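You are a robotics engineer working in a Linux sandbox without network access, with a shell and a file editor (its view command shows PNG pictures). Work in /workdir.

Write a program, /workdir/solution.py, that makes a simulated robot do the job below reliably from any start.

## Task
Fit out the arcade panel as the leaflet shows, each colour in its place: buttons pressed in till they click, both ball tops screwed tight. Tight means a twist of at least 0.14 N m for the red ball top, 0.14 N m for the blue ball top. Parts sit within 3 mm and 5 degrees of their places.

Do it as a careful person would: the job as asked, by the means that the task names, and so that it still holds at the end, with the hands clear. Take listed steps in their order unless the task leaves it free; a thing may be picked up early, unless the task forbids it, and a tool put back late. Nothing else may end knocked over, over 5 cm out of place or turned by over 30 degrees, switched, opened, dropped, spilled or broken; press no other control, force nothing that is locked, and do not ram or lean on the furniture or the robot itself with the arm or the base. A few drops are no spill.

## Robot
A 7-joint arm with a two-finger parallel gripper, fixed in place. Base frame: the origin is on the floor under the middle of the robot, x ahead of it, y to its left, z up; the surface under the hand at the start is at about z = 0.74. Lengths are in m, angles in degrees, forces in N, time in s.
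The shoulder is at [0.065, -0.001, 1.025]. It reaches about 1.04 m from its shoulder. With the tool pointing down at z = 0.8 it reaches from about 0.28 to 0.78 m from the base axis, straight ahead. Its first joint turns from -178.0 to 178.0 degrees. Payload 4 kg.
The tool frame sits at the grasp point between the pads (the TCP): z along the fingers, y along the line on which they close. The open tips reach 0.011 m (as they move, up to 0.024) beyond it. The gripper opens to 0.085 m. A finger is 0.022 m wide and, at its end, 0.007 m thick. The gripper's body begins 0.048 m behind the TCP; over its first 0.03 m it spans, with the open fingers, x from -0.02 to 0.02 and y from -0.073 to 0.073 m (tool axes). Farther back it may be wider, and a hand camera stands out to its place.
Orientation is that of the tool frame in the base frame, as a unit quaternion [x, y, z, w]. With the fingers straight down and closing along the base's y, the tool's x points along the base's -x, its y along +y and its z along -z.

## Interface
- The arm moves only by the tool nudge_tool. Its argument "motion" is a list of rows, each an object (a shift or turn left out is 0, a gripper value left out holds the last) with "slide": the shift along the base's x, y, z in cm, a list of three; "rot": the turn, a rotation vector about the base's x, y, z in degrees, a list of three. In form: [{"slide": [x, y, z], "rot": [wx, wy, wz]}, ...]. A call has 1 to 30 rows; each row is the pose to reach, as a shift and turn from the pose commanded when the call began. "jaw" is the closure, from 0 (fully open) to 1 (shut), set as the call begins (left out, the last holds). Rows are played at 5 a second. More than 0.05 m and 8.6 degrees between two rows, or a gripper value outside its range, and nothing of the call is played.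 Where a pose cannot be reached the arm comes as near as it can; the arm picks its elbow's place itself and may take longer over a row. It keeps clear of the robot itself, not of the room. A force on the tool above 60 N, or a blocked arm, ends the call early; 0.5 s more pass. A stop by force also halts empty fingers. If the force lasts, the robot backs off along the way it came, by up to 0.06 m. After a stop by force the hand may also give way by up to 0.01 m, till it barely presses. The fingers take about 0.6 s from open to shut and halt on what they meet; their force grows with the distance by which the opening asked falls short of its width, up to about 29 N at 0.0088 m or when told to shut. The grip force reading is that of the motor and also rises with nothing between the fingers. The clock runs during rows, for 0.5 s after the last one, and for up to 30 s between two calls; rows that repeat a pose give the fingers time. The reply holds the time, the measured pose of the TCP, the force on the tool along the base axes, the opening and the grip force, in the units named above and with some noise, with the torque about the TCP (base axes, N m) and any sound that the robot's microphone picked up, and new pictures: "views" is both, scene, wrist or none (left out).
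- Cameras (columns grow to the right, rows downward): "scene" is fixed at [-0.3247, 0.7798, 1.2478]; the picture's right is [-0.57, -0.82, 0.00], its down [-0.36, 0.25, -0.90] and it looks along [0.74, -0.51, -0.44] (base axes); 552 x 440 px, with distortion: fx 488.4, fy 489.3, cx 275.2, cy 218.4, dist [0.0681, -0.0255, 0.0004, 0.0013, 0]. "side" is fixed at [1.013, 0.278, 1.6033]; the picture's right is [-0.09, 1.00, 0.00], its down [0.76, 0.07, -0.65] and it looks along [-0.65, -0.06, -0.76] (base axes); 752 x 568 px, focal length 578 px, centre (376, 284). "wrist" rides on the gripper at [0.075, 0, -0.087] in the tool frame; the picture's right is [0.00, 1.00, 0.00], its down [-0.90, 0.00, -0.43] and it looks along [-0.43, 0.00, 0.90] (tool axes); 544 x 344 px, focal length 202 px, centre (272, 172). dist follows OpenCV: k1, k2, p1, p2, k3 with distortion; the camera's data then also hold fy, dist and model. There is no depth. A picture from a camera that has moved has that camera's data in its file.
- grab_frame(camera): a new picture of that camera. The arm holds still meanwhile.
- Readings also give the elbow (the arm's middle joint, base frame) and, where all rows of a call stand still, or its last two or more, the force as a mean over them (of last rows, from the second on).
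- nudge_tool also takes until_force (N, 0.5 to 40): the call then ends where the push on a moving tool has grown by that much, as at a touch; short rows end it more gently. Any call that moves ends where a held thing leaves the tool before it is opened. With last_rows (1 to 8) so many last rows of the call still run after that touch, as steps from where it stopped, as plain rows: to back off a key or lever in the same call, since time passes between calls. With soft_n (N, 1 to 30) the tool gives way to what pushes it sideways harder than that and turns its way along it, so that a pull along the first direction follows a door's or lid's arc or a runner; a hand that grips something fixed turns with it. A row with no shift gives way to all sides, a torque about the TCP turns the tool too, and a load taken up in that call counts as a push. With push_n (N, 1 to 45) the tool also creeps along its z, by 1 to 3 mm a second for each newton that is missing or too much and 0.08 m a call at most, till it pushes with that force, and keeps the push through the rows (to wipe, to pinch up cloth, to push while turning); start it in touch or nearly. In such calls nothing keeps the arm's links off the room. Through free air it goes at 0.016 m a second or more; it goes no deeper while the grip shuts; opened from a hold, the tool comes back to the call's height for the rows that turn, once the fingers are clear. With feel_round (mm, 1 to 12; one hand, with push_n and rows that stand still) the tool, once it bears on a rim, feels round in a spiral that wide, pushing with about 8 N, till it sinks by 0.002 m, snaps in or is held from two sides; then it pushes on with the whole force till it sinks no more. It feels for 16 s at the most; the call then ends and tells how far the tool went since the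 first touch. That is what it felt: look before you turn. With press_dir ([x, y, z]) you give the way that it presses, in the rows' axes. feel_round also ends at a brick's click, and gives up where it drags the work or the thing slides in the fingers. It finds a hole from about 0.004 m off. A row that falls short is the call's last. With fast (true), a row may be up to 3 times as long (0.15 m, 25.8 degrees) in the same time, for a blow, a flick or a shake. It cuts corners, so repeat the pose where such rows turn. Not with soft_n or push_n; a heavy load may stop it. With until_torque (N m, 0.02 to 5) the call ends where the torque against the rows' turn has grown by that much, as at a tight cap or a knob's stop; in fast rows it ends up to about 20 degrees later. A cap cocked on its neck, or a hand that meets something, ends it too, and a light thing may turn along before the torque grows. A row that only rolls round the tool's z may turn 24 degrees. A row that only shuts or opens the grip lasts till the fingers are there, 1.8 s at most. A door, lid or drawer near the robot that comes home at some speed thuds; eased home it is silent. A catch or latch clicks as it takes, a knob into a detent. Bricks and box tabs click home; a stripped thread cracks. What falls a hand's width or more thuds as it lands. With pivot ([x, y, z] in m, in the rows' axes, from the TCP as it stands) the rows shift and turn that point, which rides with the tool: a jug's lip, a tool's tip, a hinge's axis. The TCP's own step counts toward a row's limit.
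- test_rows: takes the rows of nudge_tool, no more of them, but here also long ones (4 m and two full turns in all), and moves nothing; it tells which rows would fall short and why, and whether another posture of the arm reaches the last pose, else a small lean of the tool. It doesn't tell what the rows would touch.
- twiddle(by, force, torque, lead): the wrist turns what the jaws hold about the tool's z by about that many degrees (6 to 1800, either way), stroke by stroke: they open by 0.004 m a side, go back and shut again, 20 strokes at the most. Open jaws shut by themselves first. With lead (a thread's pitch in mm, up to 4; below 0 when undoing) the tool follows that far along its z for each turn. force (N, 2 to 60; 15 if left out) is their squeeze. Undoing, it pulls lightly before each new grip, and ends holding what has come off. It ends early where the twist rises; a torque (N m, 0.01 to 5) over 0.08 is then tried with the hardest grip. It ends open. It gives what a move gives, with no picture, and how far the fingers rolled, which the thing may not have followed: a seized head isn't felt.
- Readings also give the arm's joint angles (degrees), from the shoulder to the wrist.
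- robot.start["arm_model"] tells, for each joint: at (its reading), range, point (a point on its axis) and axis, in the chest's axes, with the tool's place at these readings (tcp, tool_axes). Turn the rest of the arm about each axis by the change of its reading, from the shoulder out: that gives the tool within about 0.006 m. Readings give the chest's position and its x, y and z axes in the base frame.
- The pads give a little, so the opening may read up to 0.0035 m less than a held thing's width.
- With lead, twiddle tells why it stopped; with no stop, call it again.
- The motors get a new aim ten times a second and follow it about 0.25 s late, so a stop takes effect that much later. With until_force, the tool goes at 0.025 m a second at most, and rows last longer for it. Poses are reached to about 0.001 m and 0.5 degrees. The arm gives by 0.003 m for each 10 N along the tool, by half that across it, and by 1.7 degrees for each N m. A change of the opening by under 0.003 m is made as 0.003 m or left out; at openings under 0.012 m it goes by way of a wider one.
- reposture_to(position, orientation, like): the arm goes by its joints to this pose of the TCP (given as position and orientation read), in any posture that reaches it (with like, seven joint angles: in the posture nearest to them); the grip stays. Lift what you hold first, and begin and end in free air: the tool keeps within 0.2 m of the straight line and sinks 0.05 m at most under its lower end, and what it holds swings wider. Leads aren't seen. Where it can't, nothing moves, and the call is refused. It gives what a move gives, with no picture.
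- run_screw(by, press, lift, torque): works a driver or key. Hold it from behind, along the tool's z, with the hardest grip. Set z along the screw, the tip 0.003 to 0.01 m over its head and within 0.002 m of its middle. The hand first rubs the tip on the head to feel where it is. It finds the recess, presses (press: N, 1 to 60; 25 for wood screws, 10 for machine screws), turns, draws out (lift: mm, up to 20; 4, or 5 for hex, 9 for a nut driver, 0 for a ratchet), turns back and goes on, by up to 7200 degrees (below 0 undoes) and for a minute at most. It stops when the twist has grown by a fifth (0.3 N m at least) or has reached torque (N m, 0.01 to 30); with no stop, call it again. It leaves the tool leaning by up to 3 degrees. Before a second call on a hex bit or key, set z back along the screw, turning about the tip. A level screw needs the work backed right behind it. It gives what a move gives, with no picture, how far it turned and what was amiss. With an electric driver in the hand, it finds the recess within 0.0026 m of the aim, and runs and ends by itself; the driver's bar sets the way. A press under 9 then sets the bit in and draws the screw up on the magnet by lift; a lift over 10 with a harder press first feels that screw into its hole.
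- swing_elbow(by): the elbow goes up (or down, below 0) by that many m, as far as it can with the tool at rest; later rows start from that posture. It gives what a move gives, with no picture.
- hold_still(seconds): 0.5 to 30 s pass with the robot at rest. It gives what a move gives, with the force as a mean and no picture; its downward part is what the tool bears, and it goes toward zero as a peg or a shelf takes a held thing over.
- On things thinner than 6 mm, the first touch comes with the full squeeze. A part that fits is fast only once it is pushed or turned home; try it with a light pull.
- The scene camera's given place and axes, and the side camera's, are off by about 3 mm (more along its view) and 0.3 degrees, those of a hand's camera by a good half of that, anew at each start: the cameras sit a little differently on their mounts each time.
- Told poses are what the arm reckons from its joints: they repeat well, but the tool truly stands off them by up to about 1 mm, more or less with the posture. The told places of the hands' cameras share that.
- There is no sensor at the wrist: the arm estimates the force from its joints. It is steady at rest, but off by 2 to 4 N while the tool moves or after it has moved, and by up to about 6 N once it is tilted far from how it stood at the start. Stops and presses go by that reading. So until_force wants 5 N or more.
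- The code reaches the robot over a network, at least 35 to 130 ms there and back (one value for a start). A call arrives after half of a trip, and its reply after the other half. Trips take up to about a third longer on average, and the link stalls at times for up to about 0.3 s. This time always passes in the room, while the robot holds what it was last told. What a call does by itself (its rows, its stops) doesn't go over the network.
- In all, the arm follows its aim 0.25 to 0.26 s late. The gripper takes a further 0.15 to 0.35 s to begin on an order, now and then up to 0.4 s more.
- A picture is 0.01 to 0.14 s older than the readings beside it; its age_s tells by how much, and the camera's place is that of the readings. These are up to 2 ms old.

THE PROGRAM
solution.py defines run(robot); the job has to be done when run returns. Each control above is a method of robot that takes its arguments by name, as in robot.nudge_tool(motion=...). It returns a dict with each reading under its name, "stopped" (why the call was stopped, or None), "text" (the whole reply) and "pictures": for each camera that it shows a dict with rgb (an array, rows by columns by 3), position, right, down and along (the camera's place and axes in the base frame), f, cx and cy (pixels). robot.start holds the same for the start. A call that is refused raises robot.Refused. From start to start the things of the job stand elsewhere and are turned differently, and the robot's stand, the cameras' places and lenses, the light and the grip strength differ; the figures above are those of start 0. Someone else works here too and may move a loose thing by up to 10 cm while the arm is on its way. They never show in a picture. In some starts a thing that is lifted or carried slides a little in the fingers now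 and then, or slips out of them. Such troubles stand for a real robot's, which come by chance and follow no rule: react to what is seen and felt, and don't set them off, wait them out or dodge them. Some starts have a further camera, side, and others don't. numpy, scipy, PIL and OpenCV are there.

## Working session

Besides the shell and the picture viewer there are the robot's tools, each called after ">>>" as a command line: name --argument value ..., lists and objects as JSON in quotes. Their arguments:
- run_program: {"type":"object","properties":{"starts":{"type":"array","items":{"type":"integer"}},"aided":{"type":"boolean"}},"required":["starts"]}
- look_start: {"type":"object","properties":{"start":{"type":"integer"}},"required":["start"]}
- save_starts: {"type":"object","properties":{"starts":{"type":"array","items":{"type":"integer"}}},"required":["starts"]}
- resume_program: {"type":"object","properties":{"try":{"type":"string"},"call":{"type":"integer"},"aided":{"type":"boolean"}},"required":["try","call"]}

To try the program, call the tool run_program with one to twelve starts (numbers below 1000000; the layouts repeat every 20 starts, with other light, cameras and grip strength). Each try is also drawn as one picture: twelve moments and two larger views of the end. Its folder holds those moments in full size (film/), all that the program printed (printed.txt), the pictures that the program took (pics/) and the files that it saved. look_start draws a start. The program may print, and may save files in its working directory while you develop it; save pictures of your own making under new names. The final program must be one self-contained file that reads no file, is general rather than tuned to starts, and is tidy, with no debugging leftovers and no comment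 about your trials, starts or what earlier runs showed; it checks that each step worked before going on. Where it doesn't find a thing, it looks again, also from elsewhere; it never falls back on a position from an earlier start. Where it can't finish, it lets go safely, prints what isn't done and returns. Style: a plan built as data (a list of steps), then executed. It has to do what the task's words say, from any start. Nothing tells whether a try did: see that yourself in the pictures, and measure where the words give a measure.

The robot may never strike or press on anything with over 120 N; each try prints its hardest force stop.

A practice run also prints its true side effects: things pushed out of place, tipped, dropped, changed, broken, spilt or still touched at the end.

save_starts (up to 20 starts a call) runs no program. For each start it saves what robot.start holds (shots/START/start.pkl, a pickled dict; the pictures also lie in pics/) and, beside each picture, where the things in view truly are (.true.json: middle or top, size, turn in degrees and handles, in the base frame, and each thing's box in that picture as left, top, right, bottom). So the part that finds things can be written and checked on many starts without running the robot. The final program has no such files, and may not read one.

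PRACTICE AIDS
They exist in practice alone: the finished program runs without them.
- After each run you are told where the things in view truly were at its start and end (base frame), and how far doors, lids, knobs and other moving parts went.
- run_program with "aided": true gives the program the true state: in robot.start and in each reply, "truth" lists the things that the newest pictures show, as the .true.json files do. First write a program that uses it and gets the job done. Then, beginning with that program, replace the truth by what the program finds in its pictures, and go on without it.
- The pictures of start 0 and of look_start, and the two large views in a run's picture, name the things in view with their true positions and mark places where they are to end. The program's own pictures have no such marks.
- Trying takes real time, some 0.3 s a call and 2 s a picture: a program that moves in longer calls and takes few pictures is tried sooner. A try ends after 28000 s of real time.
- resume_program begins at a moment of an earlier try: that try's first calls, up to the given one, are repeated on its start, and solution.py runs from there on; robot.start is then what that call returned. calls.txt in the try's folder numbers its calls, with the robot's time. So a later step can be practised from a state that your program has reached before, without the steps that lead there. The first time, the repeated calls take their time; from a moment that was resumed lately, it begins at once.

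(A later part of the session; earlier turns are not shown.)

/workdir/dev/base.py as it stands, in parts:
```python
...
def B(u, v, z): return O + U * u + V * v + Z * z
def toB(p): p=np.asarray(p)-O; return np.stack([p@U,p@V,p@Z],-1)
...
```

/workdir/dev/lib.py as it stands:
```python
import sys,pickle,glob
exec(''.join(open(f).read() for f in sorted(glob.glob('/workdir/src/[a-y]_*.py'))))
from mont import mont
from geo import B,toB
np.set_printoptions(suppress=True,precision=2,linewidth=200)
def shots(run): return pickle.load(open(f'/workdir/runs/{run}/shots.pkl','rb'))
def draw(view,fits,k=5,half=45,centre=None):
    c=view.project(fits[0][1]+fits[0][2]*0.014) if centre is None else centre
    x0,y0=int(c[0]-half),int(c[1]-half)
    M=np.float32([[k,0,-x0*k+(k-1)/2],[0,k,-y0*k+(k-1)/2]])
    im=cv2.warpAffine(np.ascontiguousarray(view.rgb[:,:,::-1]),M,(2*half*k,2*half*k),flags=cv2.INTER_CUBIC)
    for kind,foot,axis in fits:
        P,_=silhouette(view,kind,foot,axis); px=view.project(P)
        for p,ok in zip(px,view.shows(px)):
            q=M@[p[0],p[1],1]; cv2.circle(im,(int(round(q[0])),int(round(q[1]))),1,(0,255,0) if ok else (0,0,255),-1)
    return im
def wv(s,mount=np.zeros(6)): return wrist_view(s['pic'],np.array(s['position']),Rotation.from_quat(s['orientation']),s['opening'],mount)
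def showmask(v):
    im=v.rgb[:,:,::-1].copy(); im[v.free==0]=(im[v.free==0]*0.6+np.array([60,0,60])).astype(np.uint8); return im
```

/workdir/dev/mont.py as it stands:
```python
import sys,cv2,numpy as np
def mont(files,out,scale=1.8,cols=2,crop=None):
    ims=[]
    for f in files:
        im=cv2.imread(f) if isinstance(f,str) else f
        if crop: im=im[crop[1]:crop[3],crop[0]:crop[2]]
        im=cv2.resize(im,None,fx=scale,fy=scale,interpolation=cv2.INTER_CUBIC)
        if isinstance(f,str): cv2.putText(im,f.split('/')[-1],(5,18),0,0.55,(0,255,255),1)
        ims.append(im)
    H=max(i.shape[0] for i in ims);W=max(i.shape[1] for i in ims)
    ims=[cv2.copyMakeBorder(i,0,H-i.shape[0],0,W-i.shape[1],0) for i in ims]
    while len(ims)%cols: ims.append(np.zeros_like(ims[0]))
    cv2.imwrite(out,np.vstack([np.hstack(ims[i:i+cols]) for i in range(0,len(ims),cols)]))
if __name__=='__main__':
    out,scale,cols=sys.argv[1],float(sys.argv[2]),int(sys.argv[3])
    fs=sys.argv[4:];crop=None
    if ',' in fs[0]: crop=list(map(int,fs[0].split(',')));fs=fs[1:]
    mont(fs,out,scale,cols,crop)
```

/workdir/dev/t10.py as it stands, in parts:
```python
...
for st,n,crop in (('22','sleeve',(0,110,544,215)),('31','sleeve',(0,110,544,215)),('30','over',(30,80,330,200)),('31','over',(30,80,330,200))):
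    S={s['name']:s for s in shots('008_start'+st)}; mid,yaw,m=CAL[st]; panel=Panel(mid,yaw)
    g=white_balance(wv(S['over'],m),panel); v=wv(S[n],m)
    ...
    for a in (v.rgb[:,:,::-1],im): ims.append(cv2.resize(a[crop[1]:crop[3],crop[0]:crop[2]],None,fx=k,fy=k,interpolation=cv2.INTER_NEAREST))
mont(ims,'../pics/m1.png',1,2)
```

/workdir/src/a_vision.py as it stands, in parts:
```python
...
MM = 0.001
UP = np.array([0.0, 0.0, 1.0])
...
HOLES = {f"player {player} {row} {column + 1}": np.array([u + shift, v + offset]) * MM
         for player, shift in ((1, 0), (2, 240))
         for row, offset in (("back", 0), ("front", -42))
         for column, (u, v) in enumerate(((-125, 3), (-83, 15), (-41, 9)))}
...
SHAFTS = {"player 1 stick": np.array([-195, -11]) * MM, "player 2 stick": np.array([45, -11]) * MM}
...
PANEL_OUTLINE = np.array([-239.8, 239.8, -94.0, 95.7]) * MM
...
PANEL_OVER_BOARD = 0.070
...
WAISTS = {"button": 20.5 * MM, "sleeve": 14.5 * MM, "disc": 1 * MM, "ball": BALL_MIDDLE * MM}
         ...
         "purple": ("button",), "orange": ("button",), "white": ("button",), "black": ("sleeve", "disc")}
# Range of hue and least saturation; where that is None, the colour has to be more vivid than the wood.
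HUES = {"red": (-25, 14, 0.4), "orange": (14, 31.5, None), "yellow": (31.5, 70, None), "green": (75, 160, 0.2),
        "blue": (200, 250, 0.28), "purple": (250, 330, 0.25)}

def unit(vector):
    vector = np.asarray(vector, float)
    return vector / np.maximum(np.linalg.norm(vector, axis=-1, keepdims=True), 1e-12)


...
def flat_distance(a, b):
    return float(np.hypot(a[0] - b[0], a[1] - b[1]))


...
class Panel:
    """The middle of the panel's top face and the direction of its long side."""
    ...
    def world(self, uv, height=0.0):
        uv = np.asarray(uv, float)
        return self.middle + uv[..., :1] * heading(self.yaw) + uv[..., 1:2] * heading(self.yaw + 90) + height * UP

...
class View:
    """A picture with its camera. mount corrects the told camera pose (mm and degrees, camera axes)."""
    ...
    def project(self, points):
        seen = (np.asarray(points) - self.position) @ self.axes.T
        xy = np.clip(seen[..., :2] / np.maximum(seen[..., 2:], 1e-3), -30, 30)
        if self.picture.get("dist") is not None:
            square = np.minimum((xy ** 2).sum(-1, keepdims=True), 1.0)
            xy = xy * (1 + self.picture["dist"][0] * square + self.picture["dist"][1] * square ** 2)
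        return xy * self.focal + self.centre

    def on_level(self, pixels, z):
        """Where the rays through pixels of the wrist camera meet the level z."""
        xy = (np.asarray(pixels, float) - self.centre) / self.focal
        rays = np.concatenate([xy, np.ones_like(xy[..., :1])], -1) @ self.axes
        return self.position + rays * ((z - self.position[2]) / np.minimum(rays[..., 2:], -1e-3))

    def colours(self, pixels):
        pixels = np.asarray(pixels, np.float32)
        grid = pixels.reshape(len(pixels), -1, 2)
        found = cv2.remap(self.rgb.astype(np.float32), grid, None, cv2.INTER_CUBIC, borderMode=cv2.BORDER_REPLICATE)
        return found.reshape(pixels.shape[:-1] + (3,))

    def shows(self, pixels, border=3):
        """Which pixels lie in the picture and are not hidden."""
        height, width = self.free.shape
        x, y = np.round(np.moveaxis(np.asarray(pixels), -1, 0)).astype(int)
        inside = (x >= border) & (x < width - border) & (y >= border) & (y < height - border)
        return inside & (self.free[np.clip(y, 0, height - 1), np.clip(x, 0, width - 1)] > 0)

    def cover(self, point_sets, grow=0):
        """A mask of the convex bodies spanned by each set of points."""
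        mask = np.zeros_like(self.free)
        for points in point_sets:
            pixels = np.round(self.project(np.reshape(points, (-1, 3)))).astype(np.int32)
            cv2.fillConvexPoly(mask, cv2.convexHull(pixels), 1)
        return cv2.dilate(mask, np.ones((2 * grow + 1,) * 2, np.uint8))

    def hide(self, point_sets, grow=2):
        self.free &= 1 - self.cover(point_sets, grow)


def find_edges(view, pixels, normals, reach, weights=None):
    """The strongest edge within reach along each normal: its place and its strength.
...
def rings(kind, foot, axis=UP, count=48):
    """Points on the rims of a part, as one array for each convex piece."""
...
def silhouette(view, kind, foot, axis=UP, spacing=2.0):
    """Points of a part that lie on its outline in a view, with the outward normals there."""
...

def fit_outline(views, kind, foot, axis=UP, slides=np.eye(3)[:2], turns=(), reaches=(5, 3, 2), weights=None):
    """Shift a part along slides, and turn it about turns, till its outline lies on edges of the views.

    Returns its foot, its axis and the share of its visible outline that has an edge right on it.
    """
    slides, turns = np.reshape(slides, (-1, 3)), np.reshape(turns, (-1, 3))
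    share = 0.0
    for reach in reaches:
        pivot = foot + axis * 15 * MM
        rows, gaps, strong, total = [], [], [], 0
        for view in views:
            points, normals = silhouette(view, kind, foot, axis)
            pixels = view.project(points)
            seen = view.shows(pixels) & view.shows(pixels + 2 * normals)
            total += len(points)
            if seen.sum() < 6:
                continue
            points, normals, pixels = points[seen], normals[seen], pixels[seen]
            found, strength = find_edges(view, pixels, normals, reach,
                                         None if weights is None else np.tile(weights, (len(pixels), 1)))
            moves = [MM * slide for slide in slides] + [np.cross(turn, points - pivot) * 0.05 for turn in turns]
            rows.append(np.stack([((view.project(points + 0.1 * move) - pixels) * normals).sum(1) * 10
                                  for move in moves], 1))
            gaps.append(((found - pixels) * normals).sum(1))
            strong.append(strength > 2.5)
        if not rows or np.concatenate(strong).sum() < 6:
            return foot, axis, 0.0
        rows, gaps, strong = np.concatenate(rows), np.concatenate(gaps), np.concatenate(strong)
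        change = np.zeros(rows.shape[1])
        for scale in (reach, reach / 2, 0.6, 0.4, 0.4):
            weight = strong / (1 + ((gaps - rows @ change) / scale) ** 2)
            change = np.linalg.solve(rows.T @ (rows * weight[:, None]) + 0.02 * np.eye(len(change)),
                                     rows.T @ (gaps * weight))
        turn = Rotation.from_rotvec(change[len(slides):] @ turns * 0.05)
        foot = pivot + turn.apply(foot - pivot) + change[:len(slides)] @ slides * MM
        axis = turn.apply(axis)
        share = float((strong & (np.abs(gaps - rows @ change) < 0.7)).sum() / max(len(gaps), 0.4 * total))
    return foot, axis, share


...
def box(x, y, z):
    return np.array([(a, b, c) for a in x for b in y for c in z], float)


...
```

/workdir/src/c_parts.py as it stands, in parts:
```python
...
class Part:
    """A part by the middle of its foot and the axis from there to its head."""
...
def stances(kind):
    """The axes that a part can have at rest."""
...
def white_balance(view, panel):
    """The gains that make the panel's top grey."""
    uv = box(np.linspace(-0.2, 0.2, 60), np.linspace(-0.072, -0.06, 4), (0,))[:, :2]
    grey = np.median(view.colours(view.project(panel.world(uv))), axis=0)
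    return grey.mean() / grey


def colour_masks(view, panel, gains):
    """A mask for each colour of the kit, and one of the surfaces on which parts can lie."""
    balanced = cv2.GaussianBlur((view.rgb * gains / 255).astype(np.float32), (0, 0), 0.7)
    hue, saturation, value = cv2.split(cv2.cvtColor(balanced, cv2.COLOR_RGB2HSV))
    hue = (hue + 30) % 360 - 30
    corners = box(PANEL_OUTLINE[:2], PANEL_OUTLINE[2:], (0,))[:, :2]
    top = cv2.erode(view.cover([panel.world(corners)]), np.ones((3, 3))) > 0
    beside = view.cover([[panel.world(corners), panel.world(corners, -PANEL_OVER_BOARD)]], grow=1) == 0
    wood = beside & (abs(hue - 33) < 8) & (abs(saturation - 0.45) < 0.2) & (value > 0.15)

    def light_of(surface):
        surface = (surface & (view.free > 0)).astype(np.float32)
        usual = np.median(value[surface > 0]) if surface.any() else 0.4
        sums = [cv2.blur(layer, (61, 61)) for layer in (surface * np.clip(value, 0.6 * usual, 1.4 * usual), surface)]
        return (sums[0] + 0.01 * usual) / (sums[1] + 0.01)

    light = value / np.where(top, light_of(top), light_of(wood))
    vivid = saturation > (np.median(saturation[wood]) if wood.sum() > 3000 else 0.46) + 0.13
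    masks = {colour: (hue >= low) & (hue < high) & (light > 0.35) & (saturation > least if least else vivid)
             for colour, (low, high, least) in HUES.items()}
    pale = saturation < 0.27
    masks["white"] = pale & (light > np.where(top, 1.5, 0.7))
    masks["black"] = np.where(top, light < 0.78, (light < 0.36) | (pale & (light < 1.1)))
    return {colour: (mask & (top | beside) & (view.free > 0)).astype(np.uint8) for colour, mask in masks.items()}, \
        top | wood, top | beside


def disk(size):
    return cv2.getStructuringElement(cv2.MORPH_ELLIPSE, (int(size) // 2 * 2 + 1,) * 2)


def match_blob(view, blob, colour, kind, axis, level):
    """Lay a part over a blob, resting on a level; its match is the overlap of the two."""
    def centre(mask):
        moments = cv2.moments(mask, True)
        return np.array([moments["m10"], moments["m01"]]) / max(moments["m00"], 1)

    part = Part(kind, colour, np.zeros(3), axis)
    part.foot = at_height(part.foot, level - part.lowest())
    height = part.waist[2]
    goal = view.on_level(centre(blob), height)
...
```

View /workdir/pics/m1.png

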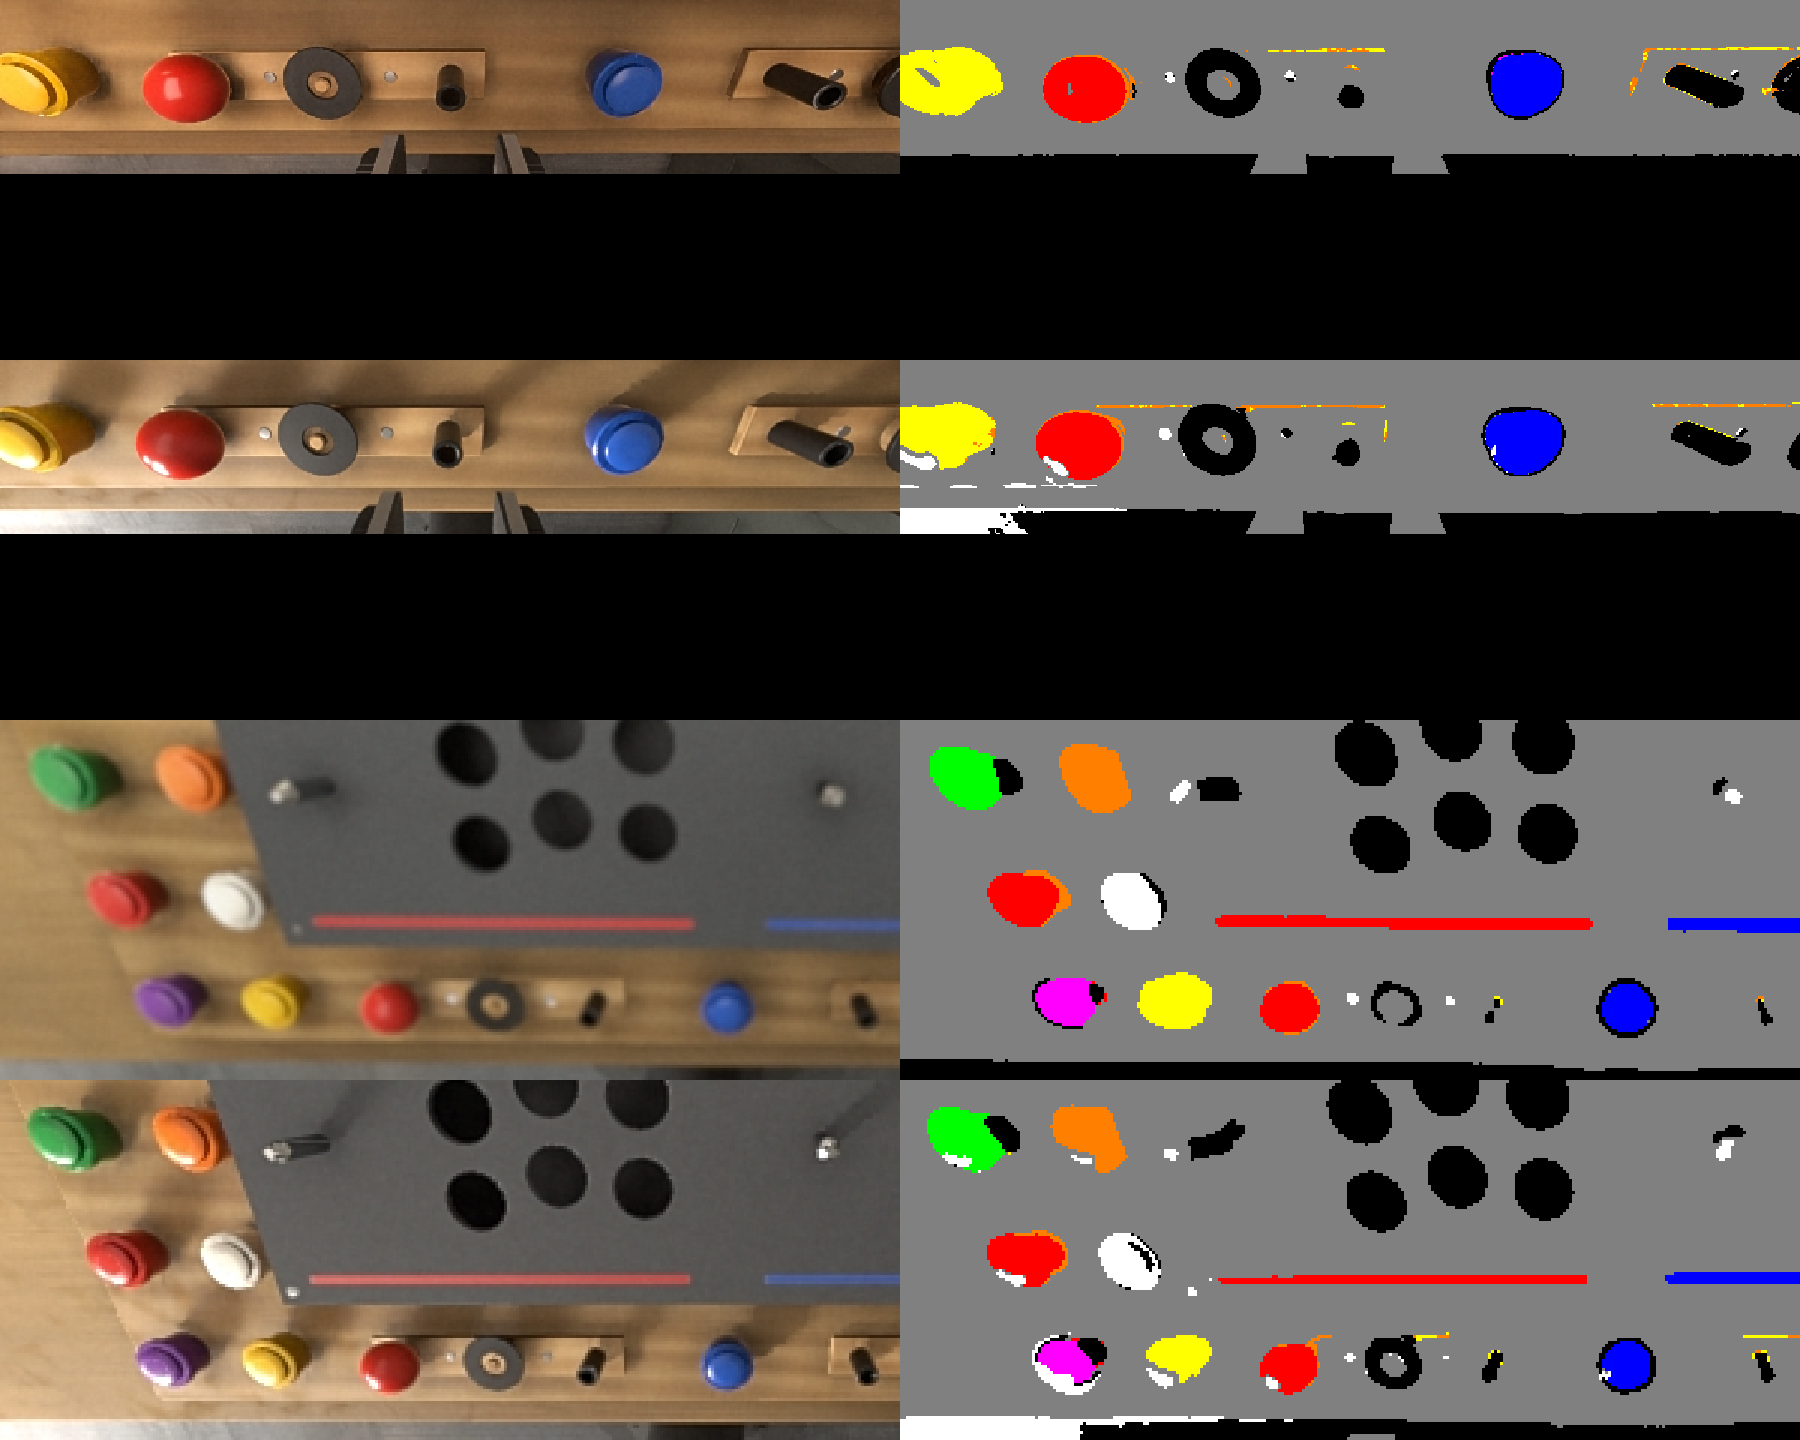

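```bash
cd /workdir && python3 - <<'E'
s=open('/workdir/src/c_parts.py').read()
i=s.index('def colour_masks')
s=s[:i]+'''def colour_masks(view, panel, gains):
    """A mask for each colour of the kit, and masks of the panel's top, of the wood, and of all beside the panel."""
    balanced = cv2.GaussianBlur((view.rgb * gains / 255).astype(np.float32), (0, 0), 0.7)
    hue, saturation, value = cv2.split(cv2.cvtColor(balanced, cv2.COLOR_RGB2HSV))
    hue = (hue + 30) % 360 - 30
    corners = box(PANEL_OUTLINE[:2], PANEL_OUTLINE[2:], (0,))[:, :2]
    top = (cv2.erode(view.cover([panel.world(corners)]), disk(3)) & view.free) > 0
    beside = view.cover([[panel.world(corners), panel.world(corners, -PANEL_OVER_BOARD)]], grow=1) < view.free
    wood = beside & (abs(hue - 33) < 8) & (abs(saturation - 0.45) < 0.2) & (value > 0.15)

    def light_of(surface):
        usual = np.median(value[surface]) if surface.any() else 0.4
        sums = [cv2.blur(np.float32(layer), (61, 61)) for layer in (surface * value.clip(0.6 * usual, 1.4 * usual), surface)]
        return (sums[0] + 0.01 * usual) / (sums[1] + 0.01)

    light = value / np.where(top, light_of(top), light_of(wood))
    vivid = saturation > (np.median(saturation[wood]) if wood.sum() > 3000 else 0.46) + 0.13
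    masks = {colour: (hue >= low) & (hue < high) & (saturation > least if least else vivid & (light > 0.6))
             for colour, (low, high, least) in HUES.items()}
    masks["white"] = (saturation < 0.27) & (light > np.where(top, 1.5, 0.8))
    masks["black"] = np.where(top, light < 0.8, (light < 0.55) | (saturation < 0.33))
    return {colour: np.uint8(mask & (top | beside) & (light > 0.2) ** (colour != "black"))
            for colour, mask in masks.items()}, top, wood, beside


def disk(size):
    return cv2.getStructuringElement(cv2.MORPH_ELLIPSE, (int(size) // 2 * 2 + 1,) * 2)


def find_spots(view, panel, gains):
    """The patches of a part's colour and size in a view, each as a rough Part."""
    masks, top, wood, beside = colour_masks(view, panel, gains)
    scale = view.focal[0] / (view.position[2] - panel.board)
    taken, spots = np.zeros_like(view.free), []
    for colour, mask in masks.items():
        closed = cv2.morphologyEx(mask & (1 - taken), cv2.MORPH_CLOSE, disk(3))
        for contour in cv2.findContours(closed, cv2.RETR_CCOMP, cv2.CHAIN_APPROX_NONE)[0]:
            if cv2.contourArea(contour) < (0.035 * scale) ** 2:
                cv2.drawContours(closed, [contour], -1, 1, -1)
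        solid = cv2.morphologyEx(closed, cv2.MORPH_OPEN, disk(max(3, 0.008 * scale)))
        for contour in cv2.findContours(solid, cv2.RETR_EXTERNAL, cv2.CHAIN_APPROX_NONE)[0]:
            blob = cv2.fillConvexPoly(np.zeros_like(solid), cv2.convexHull(contour), 1)
            pixels = np.argwhere(blob)[:, ::-1]
            level = panel.top if top[blob > 0].mean() > 0.5 else panel.board
            outline = view.on_level(contour[:, 0], level + 18 * MM)
            width, length = sorted(cv2.minAreaRect(np.float32(outline[:, :2] / MM))[1])
            around = cv2.dilate(blob, disk(0.024 * scale)) > cv2.dilate(blob, disk(0.008 * scale))
            on_ground = (around & (top | wood)).sum() > 0.6 * (around & (top | beside)).sum()
            if on_ground and (7 if colour == "black" else 17) < width < 55 and 10 < length < 80:
                kind = "button" if colour != "black" else "disc" if width > 26 else "sleeve"
                waist = view.on_level(pixels.mean(0), level + 18 * MM)
                spots.append(Part(kind, colour, waist - WAISTS[kind] * UP, UP))
                taken |= cv2.dilate(blob, disk(0.014 * scale))
    return spots


def recognise(views, spot, kinds, fallen=False):
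    """Fit each of the kinds to a spot, standing and perhaps fallen over; the best match comes first."""
    fits = []
    for kind in kinds:
        for axis in stances(kind) if fallen else [UP]:
            lying = abs(axis[2]) < 0.5
            part = Part(kind, spot.colour, spot.waist - axis * WAISTS[kind], axis)
            part.foot, part.axis, part.match = fit_outline(views, kind, part.foot, axis, np.eye(3),
                                                           [UP] if lying else [], (5, 3, 2, 2))
            fits.append(part)
    return sorted(fits, key=lambda part: -part.match)
'''
open('/workdir/src/c_parts.py','w').write(s)
s=open('/workdir/src/a_vision.py').read()
i=s.index('HUES = {'); j=s.index('def unit(')
s=s[:i]+'''HUES = {"blue": (200, 250, 0.28), "green": (75, 160, 0.2), "purple": (250, 330, 0.25), "red": (-25, 14, 0.4),
        "yellow": (31.5, 70, None), "orange": (14, 31.5, None)}


'''+s[j:]
open('/workdir/src/a_vision.py','w').write(s)
E
cat >> dev/lib.py <<'E'
T_={'blue':[(0,0),(300,71)],'yellow':[(-300,1),(300,1)],'purple':[(-370,1),(370,141)],'white':[(-300,71),(370,71)],'red':[(-370,71),(300,141)],'orange':[(-300,141)],'green':[(-370,141),(370,1)]}
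items=[(c,'button',B(u/1e3,w/1e3,.757)) for c,ps in T_.items() for u,w in ps]+[('black','sleeve',B(s*.089,0,.763)) for s in(1,-1)]+[('black','disc',B(s*.155,0,.773)) for s in(1,-1)]+[('red','ball',B(-.221,0,.763)),('blue','ball',B(.221,0,.763))]
def hideholes(v,panel):
    v.hide([rings('disc',panel.world(h))[0]*0.8+0.2*panel.world(h) for h in HOLES.values()]+[np.vstack([rings('sleeve',panel.world(h,z))[0] for z in(0,.008)]) for h in SHAFTS.values()],1)
E
cat > dev/t9.py <<'E'
from lib import *
import time,collections
CAL=pickle.load(open('cal008.pkl','rb'))
stat=collections.Counter(); ims=[]
for d in sorted(glob.glob('../runs/008*')):
    S={s['name']:s for s in shots(d.split('/')[-1])}; mid,yaw,m=CAL[d[-2:]]; panel=Panel(mid,yaw)
    g=white_balance(wv(S['over'],m),panel)
    for n in sys.argv[1:]:
        v=wv(S[n],m); hideholes(v,panel); t=time.time(); F=find_spots(v,panel,g); seen=set()
        top=v.cover([panel.world(box(PANEL_OUTLINE[:2],PANEL_OUTLINE[2:],(0,))[:,:2])])
        for p in F:
            i=min(range(19),key=lambda i:flat_distance(items[i][2],p.waist)); c,k,f=items[i]; e=flat_distance(f,p.waist)*1000
            if e>20 or c!=p.colour: stat[n,'FALSE',p.name,*(toB(p.waist)[:2]*20).round().astype(int)*50]+=1; continue
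            seen.add(i); stat['ok',]+=1
            if (k!=p.kind and k!='ball'): stat[n,'kind',k,round(toB(f)[0]*1000)]+=1
            if e>8: stat[n,'far',c,k,round(toB(f)[0]*1000)]+=1
        for i,(c,k,f) in enumerate(items):
            sh=v.cover(rings(k,f)); vis=(sh&v.free&(1-top)).sum()/max(sh.sum(),1)
            if i not in seen and vis>0.95 and v.shows(v.project(np.vstack(rings(k,f)))).all(): stat[n,'MISS',c,k,round(toB(f)[0]*1000)]+=1
print(time.time()-t)
for k in sorted(stat,key=str): print(*k,':',stat[k])
E
cd dev; python3 t9.py over left right white sleeve ball cal0 cal2 2>&1 | cut -c1-200
```

```text
0.05100440979003906
ball FALSE black sleeve -350 0 : 2
ball FALSE black sleeve -400 0 : 1
ball far blue button 0 : 10
cal0 FALSE black sleeve -250 0 : 4
cal0 FALSE white button -150 0 : 2
cal0 FALSE white button -200 -50 : 1
cal0 MISS black disc -155 : 5
cal0 MISS black sleeve -89 : 2
cal0 MISS red ball -221 : 2
cal0 far black sleeve -89 : 1
cal0 far blue ball 221 : 1
cal0 far red ball -221 : 10
cal0 kind sleeve -89 : 1
cal2 FALSE black disc -100 -50 : 1
cal2 FALSE black sleeve -100 350 : 1
cal2 FALSE black sleeve -150 400 : 1
cal2 FALSE white button -150 400 : 1
cal2 FALSE white button -200 0 : 1
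cal2 MISS black disc -155 : 1
cal2 far black disc -155 : 1
left FALSE black sleeve -200 0 : 1
left far black disc -155 : 1
left far black disc 155 : 9
left kind disc 155 : 7
ok : 945
over FALSE black sleeve -400 50 : 1
right FALSE black sleeve 0 50 : 1
right FALSE black sleeve 250 100 : 5
right FALSE black sleeve 250 150 : 3
right FALSE black sleeve 250 200 : 2
right FALSE white button -150 0 : 3
right MISS black sleeve -89 : 1
right far black disc -155 : 11
right far black sleeve -89 : 2
right far black sleeve 89 : 1
right kind disc -155 : 2
right kind sleeve 89 : 1
sleeve FALSE black sleeve -200 0 : 1
sleeve FALSE black sleeve -250 0 : 1
sleeve FALSE black sleeve 150 0 : 3
sleeve MISS black disc -155 : 1
sleeve far black disc 155 : 7
sleeve kind disc 155 : 7
white FALSE white button -200 350 : 2
white FALSE white button -200 400 : 3
```

```bash
cd /workdir/dev && cat > t11.py <<'E'
from lib import *
import time,collections
CAL=pickle.load(open('cal008.pkl','rb'))
stat=collections.defaultdict(list)
def below(v,panel):
    w=View(v.picture,v.mount,v.free.copy()); w.hide([panel.world(box(PANEL_OUTLINE[:2],PANEL_OUTLINE[2:],(0,))[:,:2])],1); return w
for d in sorted(glob.glob('../runs/008*')):
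    S={s['name']:s for s in shots(d.split('/')[-1])}; mid,yaw,m=CAL[d[-2:]]; panel=Panel(mid,yaw)
    g=white_balance(wv(S['over'],m),panel)
    V={n:wv(S[n],m) for n in sys.argv[2].split(',')}
    for v in V.values(): hideholes(v,panel)
    W=[below(v,panel) for v in V.values()]
    t=time.time()
    for n in sys.argv[1].split(','):
      for p in find_spots(V[n],panel,g):
        if unit(V[n].position-p.waist)[2]<0.62: continue
        i=min(range(19),key=lambda i:flat_distance(items[i][2],p.waist)); c,k,f=items[i]; e=flat_distance(f,p.waist)*1000
        F=recognise(W,p,KINDS[p.colour])
        if e>20 or c!=p.colour: stat['FALSE '+p.colour].append([F[0].match,0,0,0,0]); continue
        r=[q for q in F if q.kind==k][0]; o=[q.match for q in F if q.kind!=k] or [0]
        stat[c+' '+k].append([r.match,r.match-o[0],*(toB(r.foot)-toB(f))*1000])
print(time.time()-t)
for k,a in sorted(stat.items()):
    a=np.array(a); print('%14s'%k,len(a),'match',np.percentile(a[:,0],[0,10,50,100]),'margin',np.percentile(a[:,1],[0,10,50]),'err',a[:,2:].mean(0),abs(a[:,2:]).max(0))
E
python3 t11.py over,left,right over,left,right; echo; python3 t11.py left,right,sleeve,white left,right,sleeve,white,ball
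```

```text
1.0647737979888916
   FALSE black 13 match [0.   0.03 0.19 0.39] margin [0. 0. 0.] err [0. 0. 0.] [0. 0. 0.]
    black disc 48 match [0.57 0.67 0.78 0.87] margin [0.26 0.34 0.42] err [-0.13  0.05  0.15] [1.51 1.9  2.02]
  black sleeve 48 match [0.35 0.48 0.78 0.93] margin [0.09 0.18 0.48] err [-0.45 -0.45 -0.76] [15.02  8.8   3.4 ]
     blue ball 24 match [0.39 0.55 0.64 0.8 ] margin [-0.13 -0.1   0.08] err [-0.35 -1.1  -1.42] [1.86 2.16 2.76]
   blue button 60 match [0.47 0.57 0.73 0.9 ] margin [-0.02  0.05  0.16] err [-0.39  0.02 -0.29] [1.72 1.6  1.51]
  green button 48 match [0.4  0.52 0.62 0.86] margin [0.4  0.52 0.62] err [-0.57  0.06 -2.31] [4.04 2.17 4.1 ]
 orange button 24 match [0.65 0.71 0.8  0.84] margin [0.65 0.71 0.8 ] err [-0.85  0.66  0.27] [2.11 1.48 0.91]
 purple button 48 match [0.48 0.64 0.75 0.92] margin [0.48 0.64 0.75] err [-0.01  0.63 -0.37] [2.73 1.6  3.15]
      red ball 24 match [0.5  0.53 0.63 0.84] margin [-0.05 -0.03  0.05] err [-0.56 -1.09 -1.34] [1.93 2.28 3.35]
    red button 48 match [0.39 0.56 0.71 0.87] margin [-0.15 -0.03  0.09] err [-0.62  0.47 -0.91] [2.96 1.52 5.59]
  white button 48 match [0.73 0.77 0.83 0.92] margin [0.73 0.77 0.83] err [-0.47  0.74  0.67] [1.66 1.53 1.41]
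 yellow button 48 match [0.57 0.62 0.7  0.81] margin [0.57 0.62 0.7 ] err [-0.79  0.69  0.5 ] [1.85 1.83 2.04]

1.3233189582824707
   FALSE black 14 match [0.   0.01 0.06 0.27] margin [0. 0. 0.] err [0. 0. 0.] [0. 0. 0.]
    black disc 35 match [0.17 0.44 0.73 0.88] margin [-0.05  0.29  0.43] err [-0.12  0.22  0.34] [ 5.02 12.93  2.61]
  black sleeve 48 match [0.32 0.61 0.83 0.95] margin [0.1  0.41 0.6 ] err [-0.24 -0.61 -0.42] [14.64  8.81  4.68]
     blue ball 12 match [0.14 0.15 0.18 0.22] margin [-0.02 -0.01  0.01] err [-2.96 -4.91 -8.97] [ 4.54  7.46 11.54]
   blue button 48 match [0.14 0.17 0.67 0.77] margin [-0.03 -0.    0.3 ] err [-0.28 -0.67 -2.19] [ 1.07  2.99 13.54]
  green button 36 match [0.15 0.17 0.2  0.36] margin [0.15 0.17 0.2 ] err [ 0.55 -0.68 -8.7 ] [ 4.38  8.58 18.15]
 orange button 24 match [0.32 0.34 0.41 0.48] margin [0.32 0.34 0.41] err [-0.61  0.59  0.46] [1.83 1.19 1.25]
 purple button 36 match [0.15 0.19 0.63 0.77] margin [0.15 0.19 0.63] err [ 0.56  0.51 -3.28] [ 4.59  1.75 19.12]
      red ball 24 match [0.37 0.52 0.6  0.77] margin [0.01 0.05 0.18] err [-0.96 -0.81 -0.53] [2.91 1.67 2.1 ]
    red button 36 match [0.13 0.15 0.61 0.71] margin [-0.09 -0.07  0.14] err [-0.48  0.58 -2.13] [ 1.6   1.6  21.49]
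  white button 36 match [0.15 0.17 0.82 0.91] margin [0.15 0.17 0.82] err [-0.56  0.85  1.17] [1.97 3.28 6.33]
 yellow button 36 match [0.11 0.13 0.63 0.77] margin [0.11 0.13 0.63] err [-0.6   0.05 -0.73] [1.53 2.92 5.82]
```

```bash
cd /workdir && python3 - <<'E'
s=open('/workdir/src/a_vision.py').read()
s=s.replace('''def fit_outline(views, kind, foot, axis=UP, slides=np.eye(3)[:2], turns=(), reaches=(5, 3, 2), weights=None):''','''def outward_changes(view, pixels, normals, colour):
    """The change of colour that leads from a part to its background, leaving out what shadows there can cause."""
    if colour not in TINTS:
        return None
    behind = view.colours(pixels + 3 * normals)
    lit = 0.92 * np.clip(behind.mean(1, keepdims=True) / 40, 0, 1)
    tint, behind = unit(TINTS[colour]), unit(behind)
    return unit(lit * (behind @ tint)[:, None] * behind - tint)


def fit_outline(views, kind, colour, foot, axis=UP, slides=np.eye(3)[:2], turns=(), reaches=(5, 3, 2)):''')
s=s.replace('''            total += len(points)
            if seen.sum() < 6:
                continue
''','''            if seen.mean() < 0.3:
                continue
''').replace('''rows, gaps, strong, total = [], [], [], 0''','''rows, gaps, strong = [], [], []''')
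s=s.replace('''reach,
                                         None if weights is None else np.tile(weights, (len(pixels), 1)))''','''reach, outward_changes(view, pixels, normals, colour))''')
s=s.replace('''share = float((strong & (np.abs(gaps - rows @ change) < 0.7)).sum() / max(len(gaps), 0.4 * total))''','''share = float(np.mean(strong * np.exp(-((gaps - rows @ change) / 0.7) ** 2)))''')
s=s.replace('''# Range of hue''','''TINTS = {"red": (200, 52, 43), "blue": (45, 80, 160), "yellow": (210, 165, 30), "green": (70, 150, 80),
         "purple": (115, 60, 140), "orange": (220, 115, 45), "white": (210, 207, 200)}
# Range of hue''')
open('/workdir/src/a_vision.py','w').write(s)
s=open('/workdir/src/c_parts.py').read()
s=s.replace("fit_outline(views, kind, part.foot,","fit_outline(views, kind, spot.colour, part.foot,")
open('/workdir/src/c_parts.py','w').write(s)
E
cd dev; python3 t11.py over,left,right over,left,right; echo; python3 t11.py left,right,sleeve,white left,right,sleeve,white,ball
```

```text
1.3801956176757812
   FALSE black 13 match [0.   0.04 0.27 0.33] margin [0. 0. 0.] err [0. 0. 0.] [0. 0. 0.]
    black disc 48 match [0.51 0.59 0.71 0.8 ] margin [0.25 0.29 0.4 ] err [-0.13  0.05  0.15] [1.51 1.9  2.02]
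  black sleeve 48 match [0.32 0.39 0.66 0.8 ] margin [0.09 0.15 0.4 ] err [-0.45 -0.45 -0.76] [15.02  8.8   3.4 ]
     blue ball 24 match [0.39 0.48 0.55 0.61] margin [-0.09 -0.06  0.06] err [-0.2  -0.28  1.22] [1.07 1.79 2.19]
   blue button 60 match [0.28 0.35 0.44 0.65] margin [-0.14 -0.06  0.03] err [-0.6  -0.09  0.89] [2.48 2.15 2.37]
  green button 48 match [0.29 0.33 0.41 0.56] margin [0.29 0.33 0.41] err [-1.43  0.9  -0.51] [3.31 3.84 2.19]
 orange button 24 match [0.61 0.66 0.71 0.76] margin [0.61 0.66 0.71] err [-0.59  0.76  0.62] [1.89 1.56 1.48]
 purple button 48 match [0.29 0.36 0.4  0.5 ] margin [0.29 0.36 0.4 ] err [-1.48  0.99  1.2 ] [3.85 3.41 6.53]
      red ball 24 match [0.29 0.35 0.42 0.52] margin [-0.1  -0.04  0.02] err [-0.86 -1.14 -1.25] [1.94 1.77 2.19]
    red button 48 match [0.35 0.5  0.63 0.84] margin [-0.13 -0.05  0.03] err [-0.76  0.56 -0.35] [3.92 1.93 7.15]
  white button 48 match [0.54 0.69 0.73 0.85] margin [0.54 0.69 0.73] err [-0.46  0.74  0.72] [1.66 1.51 1.5 ]
 yellow button 48 match [0.35 0.4  0.54 0.61] margin [0.35 0.4  0.54] err [-0.64  0.7  -0.02] [1.86 2.06 1.  ]

1.6288197040557861
   FALSE black 14 match [0.   0.04 0.24 0.31] margin [0. 0. 0.] err [0. 0. 0.] [0. 0. 0.]
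    black disc 35 match [0.16 0.62 0.71 0.81] margin [-0.06  0.28  0.42] err [-0.26  0.12  0.07] [ 5.01 12.79  2.7 ]
  black sleeve 48 match [0.31 0.54 0.75 0.87] margin [0.11 0.35 0.56] err [-0.24 -0.61 -0.42] [14.64  8.81  4.68]
     blue ball 12 match [0.48 0.5  0.62 0.8 ] margin [-0.03 -0.01  0.18] err [0.72 2.05 5.01] [2.02 5.6  9.79]
   blue button 48 match [0.31 0.37 0.43 0.8 ] margin [-0.2  -0.08  0.11] err [-0.58  0.25  1.94] [ 2.17  4.24 11.04]
  green button 36 match [0.3  0.38 0.48 0.59] margin [0.3  0.38 0.48] err [-0.32  0.46 -3.28] [ 2.05  2.62 10.99]
 orange button 24 match [0.63 0.66 0.73 0.82] margin [0.63 0.66 0.73] err [-0.47  0.8   0.09] [1.55 1.35 0.59]
 purple button 36 match [0.26 0.3  0.38 0.88] margin [0.26 0.3  0.38] err [-1.11  0.66  1.94] [ 3.52  2.38 15.26]
      red ball 24 match [0.23 0.27 0.38 0.51] margin [0.05 0.07 0.18] err [-2.6  -1.89 -2.93] [6.6  3.27 6.3 ]
    red button 36 match [0.5  0.55 0.68 0.91] margin [-0.18 -0.02  0.15] err [-0.56  0.72  0.37] [1.66 1.9  3.75]
  white button 36 match [0.59 0.7  0.79 0.91] margin [0.59 0.7  0.79] err [-0.58  0.87  1.27] [2.13 3.35 6.86]
 yellow button 36 match [0.43 0.45 0.53 0.69] margin [0.43 0.45 0.53] err [-0.58 -0.18 -1.35] [1.33 3.71 7.29]
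```

```bash
cd /workdir/dev && cat > t12.py <<'E'
from lib import *
import lib
CAL=pickle.load(open('cal008.pkl','rb'))
ims=[]
for st,n,i in (('22','left',17),('31','left',17),('30','left',17),('22','sleeve',17),('22','left',8),('31','left',8),('30','left',8),('22','sleeve',0),('30','right',18),('31','right',18),('27','right',1),('25','left',4)):
    S={s['name']:s for s in shots('008_start'+st)}; mid,yaw,m=CAL[st]; panel=Panel(mid,yaw)
    v=wv(S[n],m); c,k,f=items[i]
    f,a,sh=fit_outline([v],k,'black',f,reaches=(3,2,2))
    half=int(0.03*202/np.linalg.norm(v.position-f))+3
    im=cv2.resize(draw(v,[(k,f,a)],k=10,half=half),(440,440))
    P,N=silhouette(v,k,f); px=v.project(P); q,s=find_edges(v,px,N,3,outward_changes(v,px,N,c)); q2,_=find_edges(v,px,N,3)
    cc=v.project(f+UP*.014); o=np.array([int(cc[0]-half),int(cc[1]-half)])
    for pts,col in ((q,(255,255,0)),(q2,(255,255,255))):
        for p in pts: cv2.circle(im,tuple(((p-o+.5)*220/half).astype(int)),2,col,-1)
    cv2.putText(im,'%s %s %.2f'%(st,k,sh),(5,18),0,.6,(0,255,255),1); ims.append(im)
mont(ims,'../pics/m1.png',1,4)
E
python3 t12.py
```

```text
(no output)
```

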